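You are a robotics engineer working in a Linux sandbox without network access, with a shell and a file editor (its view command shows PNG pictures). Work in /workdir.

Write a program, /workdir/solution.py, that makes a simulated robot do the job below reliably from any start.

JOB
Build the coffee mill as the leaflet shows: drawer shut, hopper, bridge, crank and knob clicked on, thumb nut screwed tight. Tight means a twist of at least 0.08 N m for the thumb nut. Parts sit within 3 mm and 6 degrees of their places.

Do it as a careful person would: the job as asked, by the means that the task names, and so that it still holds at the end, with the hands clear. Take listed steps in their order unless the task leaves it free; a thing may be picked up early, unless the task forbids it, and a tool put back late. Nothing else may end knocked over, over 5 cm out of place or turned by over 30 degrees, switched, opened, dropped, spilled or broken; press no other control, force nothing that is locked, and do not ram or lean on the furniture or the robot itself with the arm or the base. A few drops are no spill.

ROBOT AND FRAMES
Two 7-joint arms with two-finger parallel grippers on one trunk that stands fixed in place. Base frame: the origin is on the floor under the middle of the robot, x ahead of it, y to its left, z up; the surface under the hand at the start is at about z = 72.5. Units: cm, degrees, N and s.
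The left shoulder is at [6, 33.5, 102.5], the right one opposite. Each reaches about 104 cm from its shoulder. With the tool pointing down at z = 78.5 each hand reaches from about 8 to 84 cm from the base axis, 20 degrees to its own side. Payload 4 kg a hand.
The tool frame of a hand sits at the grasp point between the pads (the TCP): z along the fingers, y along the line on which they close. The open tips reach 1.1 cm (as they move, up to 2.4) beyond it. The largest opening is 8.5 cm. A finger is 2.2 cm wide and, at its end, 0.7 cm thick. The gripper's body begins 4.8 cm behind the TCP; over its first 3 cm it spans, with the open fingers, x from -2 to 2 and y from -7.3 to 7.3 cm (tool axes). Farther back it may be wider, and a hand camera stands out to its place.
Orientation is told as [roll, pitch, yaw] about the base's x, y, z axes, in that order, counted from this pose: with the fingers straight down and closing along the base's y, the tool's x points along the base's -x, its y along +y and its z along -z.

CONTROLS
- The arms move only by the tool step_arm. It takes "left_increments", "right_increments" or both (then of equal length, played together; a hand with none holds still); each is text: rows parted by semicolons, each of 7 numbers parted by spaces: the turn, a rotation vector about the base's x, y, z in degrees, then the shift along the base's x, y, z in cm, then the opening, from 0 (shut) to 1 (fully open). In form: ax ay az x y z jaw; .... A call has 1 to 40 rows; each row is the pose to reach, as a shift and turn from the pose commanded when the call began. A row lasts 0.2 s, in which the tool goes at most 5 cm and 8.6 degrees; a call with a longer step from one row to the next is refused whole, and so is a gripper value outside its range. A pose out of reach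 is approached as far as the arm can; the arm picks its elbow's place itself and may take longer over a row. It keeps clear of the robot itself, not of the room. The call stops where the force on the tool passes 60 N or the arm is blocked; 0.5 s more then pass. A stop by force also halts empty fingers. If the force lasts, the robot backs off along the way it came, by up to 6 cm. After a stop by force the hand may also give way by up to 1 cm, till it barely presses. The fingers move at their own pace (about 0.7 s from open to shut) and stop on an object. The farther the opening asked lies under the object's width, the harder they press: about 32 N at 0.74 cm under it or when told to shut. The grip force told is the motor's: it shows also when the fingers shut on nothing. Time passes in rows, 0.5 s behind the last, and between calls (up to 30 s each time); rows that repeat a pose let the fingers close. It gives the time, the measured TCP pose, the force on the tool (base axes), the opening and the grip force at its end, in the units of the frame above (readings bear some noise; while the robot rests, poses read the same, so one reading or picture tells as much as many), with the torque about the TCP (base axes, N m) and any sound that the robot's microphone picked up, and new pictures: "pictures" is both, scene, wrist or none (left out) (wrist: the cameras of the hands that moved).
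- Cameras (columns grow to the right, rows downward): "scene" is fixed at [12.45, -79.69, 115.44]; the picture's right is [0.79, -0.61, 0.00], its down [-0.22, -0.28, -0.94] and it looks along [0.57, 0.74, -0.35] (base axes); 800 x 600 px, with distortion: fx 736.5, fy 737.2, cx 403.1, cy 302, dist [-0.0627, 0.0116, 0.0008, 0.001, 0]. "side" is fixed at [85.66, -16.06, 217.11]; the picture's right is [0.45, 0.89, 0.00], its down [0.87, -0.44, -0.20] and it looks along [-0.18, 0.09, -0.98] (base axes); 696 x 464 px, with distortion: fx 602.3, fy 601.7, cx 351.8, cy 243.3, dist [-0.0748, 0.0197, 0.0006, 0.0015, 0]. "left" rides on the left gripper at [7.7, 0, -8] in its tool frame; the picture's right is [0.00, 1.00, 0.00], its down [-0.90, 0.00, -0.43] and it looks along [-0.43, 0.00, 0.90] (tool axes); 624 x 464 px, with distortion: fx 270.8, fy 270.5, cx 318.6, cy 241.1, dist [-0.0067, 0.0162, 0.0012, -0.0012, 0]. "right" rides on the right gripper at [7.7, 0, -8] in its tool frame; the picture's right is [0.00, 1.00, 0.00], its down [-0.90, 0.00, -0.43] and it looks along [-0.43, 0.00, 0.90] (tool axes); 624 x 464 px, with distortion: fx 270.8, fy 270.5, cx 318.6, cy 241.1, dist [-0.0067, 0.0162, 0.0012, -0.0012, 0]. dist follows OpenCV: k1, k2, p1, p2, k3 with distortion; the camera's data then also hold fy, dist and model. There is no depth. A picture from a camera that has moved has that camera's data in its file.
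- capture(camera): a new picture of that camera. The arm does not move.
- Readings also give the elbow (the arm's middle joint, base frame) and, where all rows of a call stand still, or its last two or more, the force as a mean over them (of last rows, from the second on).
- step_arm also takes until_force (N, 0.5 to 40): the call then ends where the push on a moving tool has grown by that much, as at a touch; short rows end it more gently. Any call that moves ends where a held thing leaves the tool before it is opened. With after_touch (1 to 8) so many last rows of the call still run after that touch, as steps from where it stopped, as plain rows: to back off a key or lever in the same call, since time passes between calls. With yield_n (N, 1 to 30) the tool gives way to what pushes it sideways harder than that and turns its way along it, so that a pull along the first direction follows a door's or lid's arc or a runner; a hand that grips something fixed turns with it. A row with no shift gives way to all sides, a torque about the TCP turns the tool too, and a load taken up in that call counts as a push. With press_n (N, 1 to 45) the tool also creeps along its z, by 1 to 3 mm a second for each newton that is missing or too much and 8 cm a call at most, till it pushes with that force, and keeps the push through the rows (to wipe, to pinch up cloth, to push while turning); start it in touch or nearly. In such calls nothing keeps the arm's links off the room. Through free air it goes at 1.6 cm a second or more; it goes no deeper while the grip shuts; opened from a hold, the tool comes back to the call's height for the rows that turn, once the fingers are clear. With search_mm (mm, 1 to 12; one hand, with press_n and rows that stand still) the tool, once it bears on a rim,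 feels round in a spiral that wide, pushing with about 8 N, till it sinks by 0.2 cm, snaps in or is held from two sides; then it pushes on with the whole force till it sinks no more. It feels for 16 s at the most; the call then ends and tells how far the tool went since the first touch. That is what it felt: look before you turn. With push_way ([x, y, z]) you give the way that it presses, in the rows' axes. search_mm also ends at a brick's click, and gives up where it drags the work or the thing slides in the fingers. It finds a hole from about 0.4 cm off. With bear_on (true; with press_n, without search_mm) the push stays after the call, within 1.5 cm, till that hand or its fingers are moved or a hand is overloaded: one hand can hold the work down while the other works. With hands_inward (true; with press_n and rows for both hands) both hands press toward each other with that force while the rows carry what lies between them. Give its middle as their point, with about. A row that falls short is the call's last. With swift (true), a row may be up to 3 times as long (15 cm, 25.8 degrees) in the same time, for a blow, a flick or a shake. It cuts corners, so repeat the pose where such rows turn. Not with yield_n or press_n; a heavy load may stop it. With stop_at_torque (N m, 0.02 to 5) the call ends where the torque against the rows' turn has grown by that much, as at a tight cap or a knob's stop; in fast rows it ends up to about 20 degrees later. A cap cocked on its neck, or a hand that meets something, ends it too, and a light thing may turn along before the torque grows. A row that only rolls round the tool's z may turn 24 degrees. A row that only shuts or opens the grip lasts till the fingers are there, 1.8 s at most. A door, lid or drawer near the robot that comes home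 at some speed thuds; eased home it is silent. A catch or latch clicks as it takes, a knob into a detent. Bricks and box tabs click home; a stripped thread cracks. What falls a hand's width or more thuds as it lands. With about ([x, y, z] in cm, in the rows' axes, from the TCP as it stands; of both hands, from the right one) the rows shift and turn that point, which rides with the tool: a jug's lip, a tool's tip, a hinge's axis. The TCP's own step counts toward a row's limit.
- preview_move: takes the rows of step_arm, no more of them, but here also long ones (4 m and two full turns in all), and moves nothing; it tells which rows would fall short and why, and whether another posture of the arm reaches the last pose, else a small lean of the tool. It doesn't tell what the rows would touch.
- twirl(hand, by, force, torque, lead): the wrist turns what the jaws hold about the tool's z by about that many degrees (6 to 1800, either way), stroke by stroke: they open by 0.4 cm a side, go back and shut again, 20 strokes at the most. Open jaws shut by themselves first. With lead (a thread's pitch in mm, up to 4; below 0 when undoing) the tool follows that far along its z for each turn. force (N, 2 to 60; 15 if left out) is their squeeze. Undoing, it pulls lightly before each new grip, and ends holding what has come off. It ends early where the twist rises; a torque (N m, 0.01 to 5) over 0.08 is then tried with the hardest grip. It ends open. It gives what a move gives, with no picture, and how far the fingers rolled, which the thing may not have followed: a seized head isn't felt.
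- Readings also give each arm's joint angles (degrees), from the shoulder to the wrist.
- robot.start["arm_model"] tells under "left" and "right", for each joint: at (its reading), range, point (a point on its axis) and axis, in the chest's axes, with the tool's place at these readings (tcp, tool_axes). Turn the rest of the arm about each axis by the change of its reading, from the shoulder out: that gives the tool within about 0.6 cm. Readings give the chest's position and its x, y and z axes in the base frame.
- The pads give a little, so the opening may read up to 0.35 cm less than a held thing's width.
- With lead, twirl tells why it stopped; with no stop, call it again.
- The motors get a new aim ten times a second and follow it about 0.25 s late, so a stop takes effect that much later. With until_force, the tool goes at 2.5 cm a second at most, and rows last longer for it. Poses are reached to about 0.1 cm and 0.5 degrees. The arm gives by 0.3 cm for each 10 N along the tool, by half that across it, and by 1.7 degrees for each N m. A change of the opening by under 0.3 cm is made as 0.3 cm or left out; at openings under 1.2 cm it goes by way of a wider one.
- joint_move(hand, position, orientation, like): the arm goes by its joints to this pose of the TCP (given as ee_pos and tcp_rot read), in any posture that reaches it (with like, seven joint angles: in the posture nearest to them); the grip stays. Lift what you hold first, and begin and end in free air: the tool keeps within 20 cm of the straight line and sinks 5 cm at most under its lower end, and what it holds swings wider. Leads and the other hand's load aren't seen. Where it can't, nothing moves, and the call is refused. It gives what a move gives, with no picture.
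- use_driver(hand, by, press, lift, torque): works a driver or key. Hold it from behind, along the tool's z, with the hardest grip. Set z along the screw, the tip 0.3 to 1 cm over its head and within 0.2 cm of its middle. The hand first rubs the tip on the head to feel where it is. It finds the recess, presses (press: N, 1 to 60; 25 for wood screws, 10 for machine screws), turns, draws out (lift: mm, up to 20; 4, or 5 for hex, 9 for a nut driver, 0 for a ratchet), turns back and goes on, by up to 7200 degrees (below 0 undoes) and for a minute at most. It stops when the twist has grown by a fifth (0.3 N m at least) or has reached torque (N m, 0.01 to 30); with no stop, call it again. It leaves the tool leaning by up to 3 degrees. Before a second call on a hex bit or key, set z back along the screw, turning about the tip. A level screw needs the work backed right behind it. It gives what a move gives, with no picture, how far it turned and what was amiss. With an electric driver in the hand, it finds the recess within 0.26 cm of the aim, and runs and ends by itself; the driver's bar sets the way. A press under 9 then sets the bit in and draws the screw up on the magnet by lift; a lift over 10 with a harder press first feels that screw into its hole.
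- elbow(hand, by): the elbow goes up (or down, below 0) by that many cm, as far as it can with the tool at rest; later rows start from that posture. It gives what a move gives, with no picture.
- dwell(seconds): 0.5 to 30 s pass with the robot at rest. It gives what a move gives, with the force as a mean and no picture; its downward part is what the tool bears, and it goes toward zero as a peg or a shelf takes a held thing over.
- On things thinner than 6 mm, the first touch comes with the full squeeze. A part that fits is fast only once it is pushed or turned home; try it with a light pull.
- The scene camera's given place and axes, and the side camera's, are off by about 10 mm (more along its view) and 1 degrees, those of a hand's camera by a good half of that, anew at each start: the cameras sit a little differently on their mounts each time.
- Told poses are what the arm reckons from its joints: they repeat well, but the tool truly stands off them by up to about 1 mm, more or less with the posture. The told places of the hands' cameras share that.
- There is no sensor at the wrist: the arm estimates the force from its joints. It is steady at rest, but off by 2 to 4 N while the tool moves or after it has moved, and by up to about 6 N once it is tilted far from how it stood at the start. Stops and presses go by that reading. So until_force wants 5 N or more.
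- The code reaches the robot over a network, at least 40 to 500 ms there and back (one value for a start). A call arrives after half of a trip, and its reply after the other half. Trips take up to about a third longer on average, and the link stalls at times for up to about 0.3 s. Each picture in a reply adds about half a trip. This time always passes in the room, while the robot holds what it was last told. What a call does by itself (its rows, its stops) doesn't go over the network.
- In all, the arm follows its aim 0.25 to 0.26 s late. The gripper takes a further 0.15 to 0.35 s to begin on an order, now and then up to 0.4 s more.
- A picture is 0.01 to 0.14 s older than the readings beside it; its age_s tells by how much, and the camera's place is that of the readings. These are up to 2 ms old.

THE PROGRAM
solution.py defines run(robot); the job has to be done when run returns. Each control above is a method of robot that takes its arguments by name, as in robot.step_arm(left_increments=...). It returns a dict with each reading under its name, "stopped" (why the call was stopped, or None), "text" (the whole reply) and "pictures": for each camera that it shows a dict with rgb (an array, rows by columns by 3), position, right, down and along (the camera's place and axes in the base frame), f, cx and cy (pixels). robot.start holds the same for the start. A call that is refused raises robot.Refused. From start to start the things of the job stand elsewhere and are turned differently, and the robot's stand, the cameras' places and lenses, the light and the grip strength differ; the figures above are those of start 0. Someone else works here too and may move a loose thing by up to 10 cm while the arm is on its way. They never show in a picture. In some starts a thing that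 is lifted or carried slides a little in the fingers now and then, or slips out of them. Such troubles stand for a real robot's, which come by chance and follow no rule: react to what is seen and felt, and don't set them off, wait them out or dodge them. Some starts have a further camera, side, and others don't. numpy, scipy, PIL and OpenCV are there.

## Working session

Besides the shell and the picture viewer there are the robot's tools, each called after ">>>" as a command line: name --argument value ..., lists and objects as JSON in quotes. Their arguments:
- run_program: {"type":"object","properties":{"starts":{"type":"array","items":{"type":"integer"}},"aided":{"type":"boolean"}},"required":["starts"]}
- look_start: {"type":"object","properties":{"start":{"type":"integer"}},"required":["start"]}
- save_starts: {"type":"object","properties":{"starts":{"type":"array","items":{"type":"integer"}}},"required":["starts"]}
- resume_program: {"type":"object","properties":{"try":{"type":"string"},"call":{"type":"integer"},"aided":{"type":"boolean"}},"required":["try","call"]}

Start 0 reads:
t: 0.0
left_ee_pos: [43.33, 15.41, 109.34]
left_tcp_rot: [0.0, 0.0, 0.0]
left_wrist_force: [0.0, 0.0, 0.0]
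left_ft_torque: [0.0, 0.0, 0.0]
left_finger_gap: 8.52
left_grip_force: 0.1
left_joint angles: [3.8, 16.0, -29.1, 81.1, 7.7, 84.8, 147.3]
left_elbow: [17.3, 32.89, 142.99]
right_ee_pos: [49.91, -21.53, 103.08]
right_tcp_rot: [0.0, -0.1, 0.0]
right_wrist_force: [0.0, 0.0, 0.0]
right_ft_torque: [0.0, 0.0, 0.0]
right_finger_gap: 8.52
right_grip_force: 0.1
right_joint angles: [-21.9, 33.0, -62.2, 82.3, 29.1, 81.9, 139.7]
right_elbow: [26.51, -42.2, 138.1]
chest position: [-0.01, 0.0, 102.49]
chest axes: [[1.0, 0.0004, 0.0], [-0.0004, 1.0, 0.0], [0.0, 0.0, 1.0]]
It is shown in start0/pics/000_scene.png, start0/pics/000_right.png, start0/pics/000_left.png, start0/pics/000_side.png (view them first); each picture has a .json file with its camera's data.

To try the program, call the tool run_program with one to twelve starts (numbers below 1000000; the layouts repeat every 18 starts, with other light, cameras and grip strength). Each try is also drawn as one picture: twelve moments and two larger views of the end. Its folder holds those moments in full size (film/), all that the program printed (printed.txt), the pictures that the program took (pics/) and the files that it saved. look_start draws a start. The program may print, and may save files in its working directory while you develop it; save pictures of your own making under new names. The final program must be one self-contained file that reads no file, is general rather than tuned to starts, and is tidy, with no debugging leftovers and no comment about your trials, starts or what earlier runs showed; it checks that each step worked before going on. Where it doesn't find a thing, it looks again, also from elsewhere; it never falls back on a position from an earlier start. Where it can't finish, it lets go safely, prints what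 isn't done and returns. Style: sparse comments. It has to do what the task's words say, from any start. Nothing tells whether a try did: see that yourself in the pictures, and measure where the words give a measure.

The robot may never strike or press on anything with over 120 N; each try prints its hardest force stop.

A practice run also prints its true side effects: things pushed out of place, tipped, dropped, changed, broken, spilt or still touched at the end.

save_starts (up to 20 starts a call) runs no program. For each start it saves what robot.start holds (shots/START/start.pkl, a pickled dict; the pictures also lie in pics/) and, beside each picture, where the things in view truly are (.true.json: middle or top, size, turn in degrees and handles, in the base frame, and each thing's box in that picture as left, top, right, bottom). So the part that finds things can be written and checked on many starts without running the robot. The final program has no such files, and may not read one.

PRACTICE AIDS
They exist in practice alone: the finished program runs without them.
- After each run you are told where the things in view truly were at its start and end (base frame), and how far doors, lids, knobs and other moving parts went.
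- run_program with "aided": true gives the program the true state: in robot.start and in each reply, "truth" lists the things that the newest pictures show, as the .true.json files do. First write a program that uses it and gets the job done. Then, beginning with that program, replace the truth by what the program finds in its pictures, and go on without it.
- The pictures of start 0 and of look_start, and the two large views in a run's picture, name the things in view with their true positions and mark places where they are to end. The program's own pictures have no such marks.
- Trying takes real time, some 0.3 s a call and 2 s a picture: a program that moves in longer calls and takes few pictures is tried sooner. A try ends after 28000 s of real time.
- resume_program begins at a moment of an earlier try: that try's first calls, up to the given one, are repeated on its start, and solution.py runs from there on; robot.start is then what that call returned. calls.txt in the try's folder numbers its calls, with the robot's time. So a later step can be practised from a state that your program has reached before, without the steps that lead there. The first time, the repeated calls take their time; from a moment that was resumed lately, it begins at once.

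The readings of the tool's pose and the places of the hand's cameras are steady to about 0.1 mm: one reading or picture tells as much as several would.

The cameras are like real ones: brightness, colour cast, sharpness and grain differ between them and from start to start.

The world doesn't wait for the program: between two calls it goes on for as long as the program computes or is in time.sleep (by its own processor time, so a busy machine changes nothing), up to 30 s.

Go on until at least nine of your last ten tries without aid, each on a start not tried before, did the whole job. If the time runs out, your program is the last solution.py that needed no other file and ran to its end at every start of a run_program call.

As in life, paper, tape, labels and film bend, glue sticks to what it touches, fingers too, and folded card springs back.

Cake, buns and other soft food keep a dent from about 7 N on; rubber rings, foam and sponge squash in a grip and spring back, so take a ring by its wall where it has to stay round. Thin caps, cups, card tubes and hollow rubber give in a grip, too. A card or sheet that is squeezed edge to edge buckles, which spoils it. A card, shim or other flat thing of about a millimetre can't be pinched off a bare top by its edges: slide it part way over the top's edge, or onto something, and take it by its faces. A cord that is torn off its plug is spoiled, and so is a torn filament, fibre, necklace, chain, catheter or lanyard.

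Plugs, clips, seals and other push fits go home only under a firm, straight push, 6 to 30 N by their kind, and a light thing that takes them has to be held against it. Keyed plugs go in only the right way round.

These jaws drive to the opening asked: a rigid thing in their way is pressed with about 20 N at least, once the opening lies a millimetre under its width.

```bash
cd /workdir; ls -laR . | head -60; cat start0/pics/*.json
```

```text
.:
total 16
drwxr-xr-x  4 agent agent 4096 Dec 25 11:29 .
drwxr-xr-x 22 root  root  4096 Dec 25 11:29 ..
drwxr-xr-x  2 agent agent 4096 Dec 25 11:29 pics
drwxr-xr-x  3 agent agent 4096 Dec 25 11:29 start0

./pics:
total 8
drwxr-xr-x 2 agent agent 4096 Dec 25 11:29 .
drwxr-xr-x 4 agent agent 4096 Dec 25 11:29 ..

./start0:
total 12
drwxr-xr-x 3 agent agent 4096 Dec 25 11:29 .
drwxr-xr-x 4 agent agent 4096 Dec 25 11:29 ..
drwxr-xr-x 2 agent agent 4096 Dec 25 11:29 pics

./start0/pics:
total 1884
drwxr-xr-x 2 agent agent   4096 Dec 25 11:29 .
drwxr-xr-x 3 agent agent   4096 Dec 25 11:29 ..
-rw-r--r-- 1 agent agent    272 Jan  1  1970 000_left.json
-rw-r--r-- 1 agent agent 360414 Jan  1  1970 000_left.png
-rw-r--r-- 1 agent agent    272 Jan  1  1970 000_right.json
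-rw-r--r-- 1 agent agent 374139 Jan  1  1970 000_right.png
-rw-r--r-- 1 agent agent    274 Jan  1  1970 000_scene.json
-rw-r--r-- 1 agent agent 646108 Jan  1  1970 000_scene.png
-rw-r--r-- 1 agent agent    272 Jan  1  1970 000_side.json
-rw-r--r-- 1 agent agent 517702 Jan  1  1970 000_side.png
{"position": [35.62, 15.37, 117.38], "right": [-0.0004, 1.0, 0.0002], "down": [0.9023, 0.0002, 0.4311], "along": [0.4311, 0.0004, -0.9023], "f": 270.8, "cx": 318.6, "cy": 241.1, "fy": 270.5, "dist": [-0.0067, 0.0162, 0.0012, -0.0012, 0], "model": "radial", "age_s": 0.125}{"position": [42.09, -21.51, 111.07], "right": [0.0005, 1.0, 0.0012], "down": [0.9021, -0.001, 0.4316], "along": [0.4316, 0.0008, -0.9021], "f": 270.8, "cx": 318.6, "cy": 241.1, "fy": 270.5, "dist": [-0.0067, 0.0162, 0.0012, -0.0012, 0], "model": "radial", "age_s": 0.123}{"position": [12.45, -79.69, 115.44], "right": [0.7899, -0.6132, 0.0], "down": [-0.2155, -0.2775, -0.9362], "along": [0.5741, 0.7395, -0.3514], "f": 736.5, "cx": 403.1, "cy": 302.0, "fy": 737.2, "dist": [-0.0627, 0.0116, 0.0008, 0.001, 0], "model": "radial", "age_s": 0.114}{"position": [85.66, -16.06, 217.11], "right": [0.453, 0.8915, 0.0], "down": [0.873, -0.4436, -0.2027], "along": [-0.1807, 0.0918, -0.9792], "f": 602.3, "cx": 351.8, "cy": 243.3, "fy": 601.7, "dist": [-0.0748, 0.0197, 0.0006, 0.0015, 0], "model": "radial", "age_s": 0.128}
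```

View /workdir/start0/pics/000_scene.png

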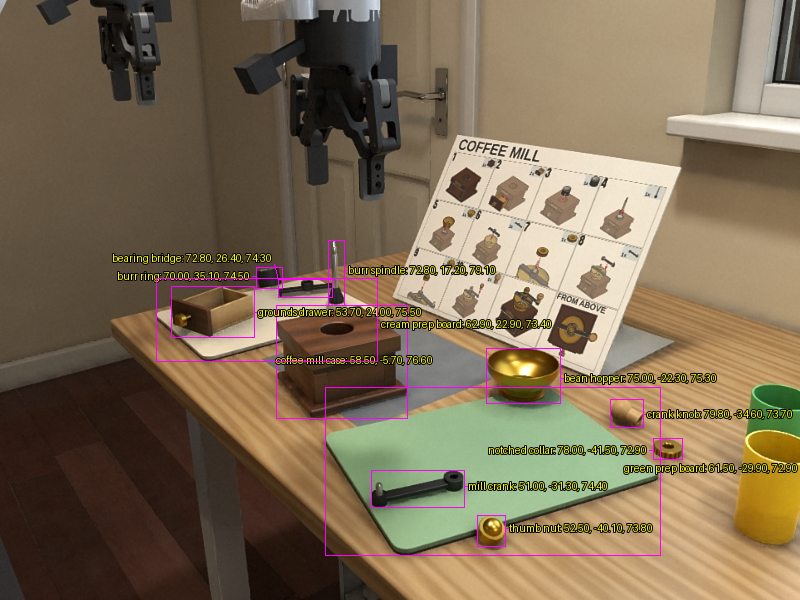

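View /workdir/start0/pics/000_right.png

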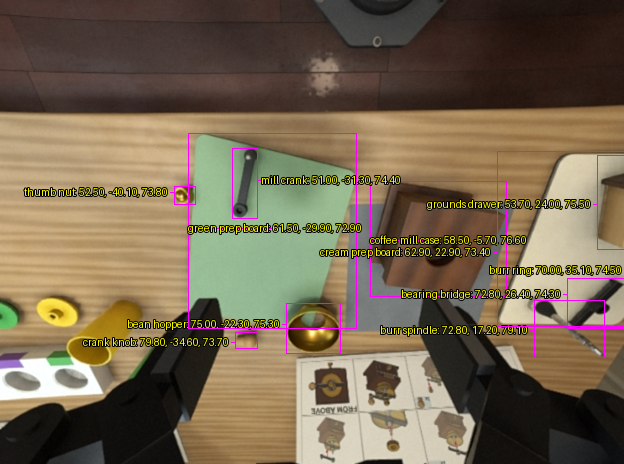

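View /workdir/start0/pics/000_left.png

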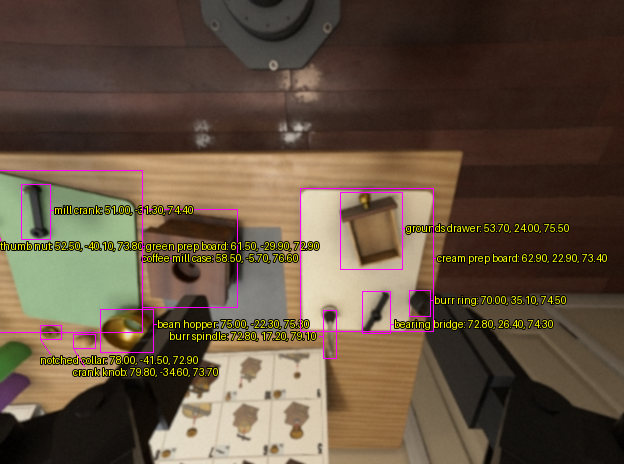

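View /workdir/start0/pics/000_side.png

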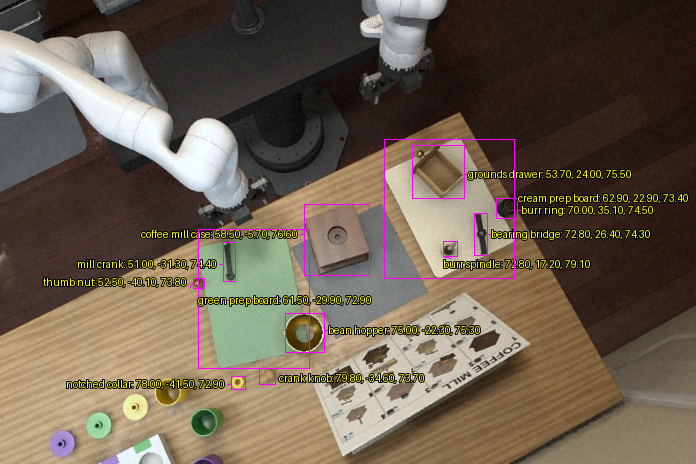

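>>> save_starts --starts '[0,1,2,3,4,5,6,7,8,9,10,11,12,13,14,15,16,17]'

```text
shots/0: start.pkl, pics/000_scene.true.json, pics/000_right.true.json, pics/000_left.true.json, pics/000_side.true.json
shots/1: start.pkl, pics/000_scene.true.json, pics/000_right.true.json, pics/000_left.true.json, pics/000_side.true.json
shots/2: start.pkl, pics/000_scene.true.json, pics/000_right.true.json, pics/000_left.true.json, pics/000_side.true.json
shots/3: start.pkl, pics/000_scene.true.json, pics/000_right.true.json, pics/000_left.true.json, pics/000_side.true.json
shots/4: start.pkl, pics/000_scene.true.json, pics/000_right.true.json, pics/000_left.true.json, pics/000_side.true.json
shots/5: start.pkl, pics/000_scene.true.json, pics/000_right.true.json, pics/000_left.true.json, pics/000_side.true.json
shots/6: start.pkl, pics/000_scene.true.json, pics/000_right.true.json, pics/000_left.true.json, pics/000_side.true.json
shots/7: start.pkl, pics/000_scene.true.json, pics/000_right.true.json, pics/000_left.true.json, pics/000_side.true.json
shots/8: start.pkl, pics/000_scene.true.json, pics/000_right.true.json, pics/000_left.true.json, pics/000_side.true.json
shots/9: start.pkl, pics/000_scene.true.json, pics/000_right.true.json, pics/000_left.true.json, pics/000_side.true.json
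shots/10: start.pkl, pics/000_scene.true.json, pics/000_right.true.json, pics/000_left.true.json, pics/000_side.true.json
shots/11: start.pkl, pics/000_scene.true.json, pics/000_right.true.json, pics/000_left.true.json, pics/000_side.true.json
shots/12: start.pkl, pics/000_scene.true.json, pics/000_right.true.json, pics/000_left.true.json, pics/000_side.true.json
shots/13: start.pkl, pics/000_scene.true.json, pics/000_right.true.json, pics/000_left.true.json, pics/000_side.true.json
shots/14: start.pkl, pics/000_scene.true.json, pics/000_right.true.json, pics/000_left.true.json, pics/000_side.true.json
shots/15: start.pkl, pics/000_scene.true.json, pics/000_right.true.json, pics/000_left.true.json, pics/000_side.true.json
shots/16: start.pkl, pics/000_scene.true.json, pics/000_right.true.json, pics/000_left.true.json, pics/000_side.true.json
shots/17: start.pkl, pics/000_scene.true.json, pics/000_right.true.json, pics/000_left.true.json, pics/000_side.true.json
```

```bash
cd /workdir; nproc; free -g; python3 -c "import cv2, numpy, scipy, sys; print(cv2.__version__, numpy.__version__, scipy.__version__, sys.version)"; pip list 2>/dev/null
```

```text
2
               total        used        free      shared  buff/cache   available
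Mem:               3           0           3           0           0           3
Swap:              0           0           0
4.12.0 2.3.5 1.16.1 3.13.15 (main, Aug  5 2026, 12:25:43) [GCC 15.3.0]
```

```bash
cd /workdir; ls shots/0 shots/0/pics; cat shots/0/pics/000_side.true.json; echo; python3 -c "
import pickle
d=pickle.load(open('shots/0/start.pkl','rb'))
for k,v in d.items():
    if k=='pictures':
        for c,p in v.items(): print(c,{kk:(vv if kk!='rgb' else vv.shape) for kk,vv in p.items()})
    else: print(k,repr(v))
"
```

```text
shots/0:
pics
start.pkl

shots/0/pics:
000_left.json
000_left.png
000_left.true.json
000_right.json
000_right.png
000_right.true.json
000_scene.json
000_scene.png
000_scene.true.json
000_side.json
000_side.png
000_side.true.json
{"time_s": 0.0, "things": [{"name": "coffee mill case", "centre": [58.5, -5.7, 76.6], "size": [13.2, 12.6, 8.2], "yaw": 171.0, "tilt": 0, "foot_top_z": [72.5, 80.7], "box": [304, 204, 369, 275]}, {"name": "grounds drawer", "centre": [53.7, 24.0, 75.5], "size": [8.8, 12.2, 4.4], "yaw": -74.0, "tilt": 0, "foot_top_z": [73.3, 77.7], "box": [412, 145, 464, 198]}, {"name": "burr ring", "centre": [70.0, 35.1, 74.5], "size": [4.2, 4.2, 3.0], "yaw": -121.0, "tilt": 16, "foot_top_z": [72.3, 76.7], "box": [496, 198, 517, 218]}, {"name": "burr spindle", "centre": [72.8, 17.2, 79.1], "size": [2.7, 2.7, 11.1], "yaw": -91.0, "tilt": 0, "foot_top_z": [73.5, 84.6], "box": [443, 241, 457, 256]}, {"name": "notched collar", "centre": [78.0, -41.5, 72.9], "size": [3.0, 2.9, 0.8], "yaw": -75.0, "tilt": 0, "foot_top_z": [72.5, 73.3], "box": [231, 376, 245, 389]}, {"name": "bean hopper", "centre": [75.0, -22.3, 75.3], "size": [9.0, 9.0, 4.0], "yaw": -28.0, "tilt": 0, "foot_top_z": [73.3, 77.3], "box": [285, 313, 324, 352]}, {"name":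 "bearing bridge", "centre": [72.8, 26.4, 74.3], "size": [10.0, 2.1, 2.1], "yaw": -20.0, "tilt": 0, "foot_top_z": [73.3, 75.4], "box": [474, 213, 487, 255]}, {"name": "mill crank", "centre": [51.0, -31.3, 74.4], "size": [9.6, 1.9, 2.2], "yaw": 162.0, "tilt": 0, "foot_top_z": [73.3, 75.5], "box": [223, 242, 235, 281]}, {"name": "thumb nut", "centre": [52.5, -40.1, 73.8], "size": [2.5, 2.5, 1.8], "yaw": -23.0, "tilt": 23, "foot_top_z": [72.4, 75.2], "box": [193, 278, 204, 288]}, {"name": "crank knob", "centre": [79.8, -34.6, 73.7], "size": [2.8, 2.8, 3.5], "yaw": 26.0, "tilt": 78, "foot_top_z": [71.5, 75.9], "box": [259, 368, 275, 384]}, {"name": "green prep board", "centre": [61.5, -29.9, 72.9], "size": [22.0, 30.0, 0.8], "yaw": -104.0, "tilt": 0, "foot_top_z": [72.5, 73.3], "box": [198, 229, 309, 368]}, {"name": "cream prep board", "centre": [62.9, 22.9, 73.4], "size": [22.0, 30.0, 1.8], "yaw": -91.0, "tilt": 0, "foot_top_z": [72.5, 74.3], "box": [384, 139, 514, 278]}]}
stopped None
text 't: 0.0\nleft_ee_pos: [43.33, 15.41, 109.34]\nleft_tcp_rot: [0.0, 0.0, 0.0]\nleft_wrist_force: [0.0, 0.0, 0.0]\nleft_ft_torque: [0.0, 0.0, 0.0]\nleft_finger_gap: 8.52\nleft_grip_force: 0.1\nleft_joint angles: [3.8, 16.0, -29.1, 81.1, 7.7, 84.8, 147.3]\nleft_elbow: [17.3, 32.89, 142.99]\nright_ee_pos: [49.91, -21.53, 103.08]\nright_tcp_rot: [0.0, -0.1, 0.0]\nright_wrist_force: [0.0, 0.0, 0.0]\nright_ft_torque: [0.0, 0.0, 0.0]\nright_finger_gap: 8.52\nright_grip_force: 0.1\nright_joint angles: [-21.9, 33.0, -62.2, 82.3, 29.1, 81.9, 139.7]\nright_elbow: [26.51, -42.2, 138.1]\nchest position: [-0.01, 0.0, 102.49]\nchest axes: [[1.0, 0.0004, 0.0], [-0.0004, 1.0, 0.0], [0.0, 0.0, 1.0]]'
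t 0.0
left_ee_pos [43.33, 15.41, 109.34]
left_tcp_rot [0.0, 0.0, 0.0]
left_wrist_force [0.0, 0.0, 0.0]
left_ft_torque [0.0, 0.0, 0.0]
left_finger_gap 8.52
left_grip_force 0.1
left_joint angles [3.8, 16.0, -29.1, 81.1, 7.7, 84.8, 147.3]
left_elbow [17.3, 32.89, 142.99]
right_ee_pos [49.91, -21.53, 103.08]
right_tcp_rot [0.0, -0.1, 0.0]
right_wrist_force [0.0, 0.0, 0.0]
right_ft_torque [0.0, 0.0, 0.0]
right_finger_gap 8.52
right_grip_force 0.1
right_joint angles [-21.9, 33.0, -62.2, 82.3, 29.1, 81.9, 139.7]
right_elbow [26.51, -42.2, 138.1]
chest position [-0.01, 0.0, 102.49]
chest axes [[1.0, 0.0004, 0.0], [-0.0004, 1.0, 0.0], [0.0, 0.0, 1.0]]
scene {'position': array([ 12.45, -79.69, 115.44]), 'right': array([ 0.7899, -0.6132,  0.    ]), 'down': array([-0.2155, -0.2775, -0.9362]), 'along': array([ 0.5741,  0.7395, -0.3514]), 'f': 736.5, 'cx': 403.1, 'cy': 302.0, 'fy': 737.2, 'dist': array([-0.0627,  0.0116,  0.0008,  0.001 ,  0.    ]), 'model': 'radial', 'age_s': 0.114, 'rgb': (600, 800, 3)}
right {'position': array([ 42.09, -21.51, 111.07]), 'right': array([5.0e-04, 1.0e+00, 1.2e-03]), 'down': array([ 0.9021, -0.001 ,  0.4316]), 'along': array([ 4.316e-01,  8.000e-04, -9.021e-01]), 'f': 270.8, 'cx': 318.6, 'cy': 241.1, 'fy': 270.5, 'dist': array([-0.0067,  0.0162,  0.0012, -0.0012,  0.    ]), 'model': 'radial', 'age_s': 0.123, 'rgb': (464, 624, 3)}
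left {'position': array([ 35.62,  15.37, 117.38]), 'right': array([-4.e-04,  1.e+00,  2.e-04]), 'down': array([9.023e-01, 2.000e-04, 4.311e-01]), 'along': array([ 4.311e-01,  4.000e-04, -9.023e-01]), 'f': 270.8, 'cx': 318.6, 'cy': 241.1, 'fy': 270.5, 'dist': array([-0.0067,  0.0162,  0.0012, -0.0012,  0.    ]), 'model': 'radial', 'age_s': 0.125, 'rgb': (464, 624, 3)}
side {'position': array([ 85.66, -16.06, 217.11]), 'right': array([0.453 , 0.8915, 0.    ]), 'down': array([ 0.873 , -0.4436, -0.2027]), 'along': array([-0.1807,  0.0918, -0.9792]), 'f': 602.3, 'cx': 351.8, 'cy': 243.3, 'fy': 601.7, 'dist': array([-0.0748,  0.0197,  0.0006,  0.0015,  0.    ]), 'model': 'radial', 'age_s': 0.128, 'rgb': (464, 696, 3)}
arm_model {'left': {'at': [3.82, 15.99, -29.08, 81.12, 7.74, 84.85, 147.32], 'range': [[-175.0, 175.0], [-126.0, 126.0], [-175.0, 175.0], [2.0, 145.0], [-175.0, 175.0], [-117.0, 117.0], [-175.0, 175.0]], 'point': [[6.0, 33.0, -12.84], [6.04, 33.54, 0.0], [11.86, 33.79, 20.22], [17.31, 32.86, 40.53], [34.45, 21.13, 38.76], [43.33, 15.42, 37.81], [43.32, 15.41, 21.06]], 'axis': [[0.0, 0.0, -1.0], [0.0667, 0.9978, 0.0], [0.2748, -0.0184, 0.9613], [0.5245, 0.8408, -0.1339], [0.8386, -0.5373, -0.0894], [0.5395, 0.842, 0.0002], [0.0004, 0.0, -1.0]], 'slides': [False, False, False, False, False, False, False], 'tcp': [43.33, 15.41, 6.86], 'tool_axes': [[-1.0, -0.0005, -0.0004], [-0.0005, 1.0, 0.0], [0.0004, 0.0, -1.0]]}, 'right': {'at': [-21.93, 32.98, -62.15, 82.26, 29.09, 81.94, 139.69], 'range': [[-175.0, 175.0], [-126.0, 126.0], [-175.0, 175.0], [2.0, 145.0], [-175.0, 175.0], [-117.0, 117.0], [-175.0, 175.0]], 'point': [[6.0, -33.0, -12.84], [5.8, -33.5, 0.0], [16.18, -38.37, 17.65], [26.48, -42.19, 35.6], [41.9, -28.39, 33.01], [49.89, -21.6, 31.54], [49.9, -21.57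, 14.8]], 'axis': [[0.0, 0.0, 1.0], [0.3735, 0.9276, 0.0], [-0.5049, 0.2033, -0.8389], [-0.5136, 0.7103, 0.4813], [-0.7554, -0.6404, 0.1389], [-0.6466, 0.7628, -0.0002], [-0.0011, -0.0008, 1.0]], 'slides': [False, False, False, False, False, False, False], 'tcp': [49.91, -21.56, 0.59], 'tool_axes': [[-1.0, 0.0004, -0.0011], [0.0004, 1.0, 0.0008], [0.0011, 0.0008, -1.0]]}}
```

```bash
cd /workdir; mkdir -p v; python3 -c "
from PIL import Image
ims=[Image.open(f'shots/{i}/pics/000_scene.png').convert('RGB') for i in range(18)]
for k in range(3):
    M=Image.new('RGB',(1800,900))
    for j in range(6):
        M.paste(ims[k*6+j].resize((600,450),Image.LANCZOS),((j%3)*600,(j//3)*450))
    M.save(f'v/scene{k}.png')
"
```

```text
(no output)
```

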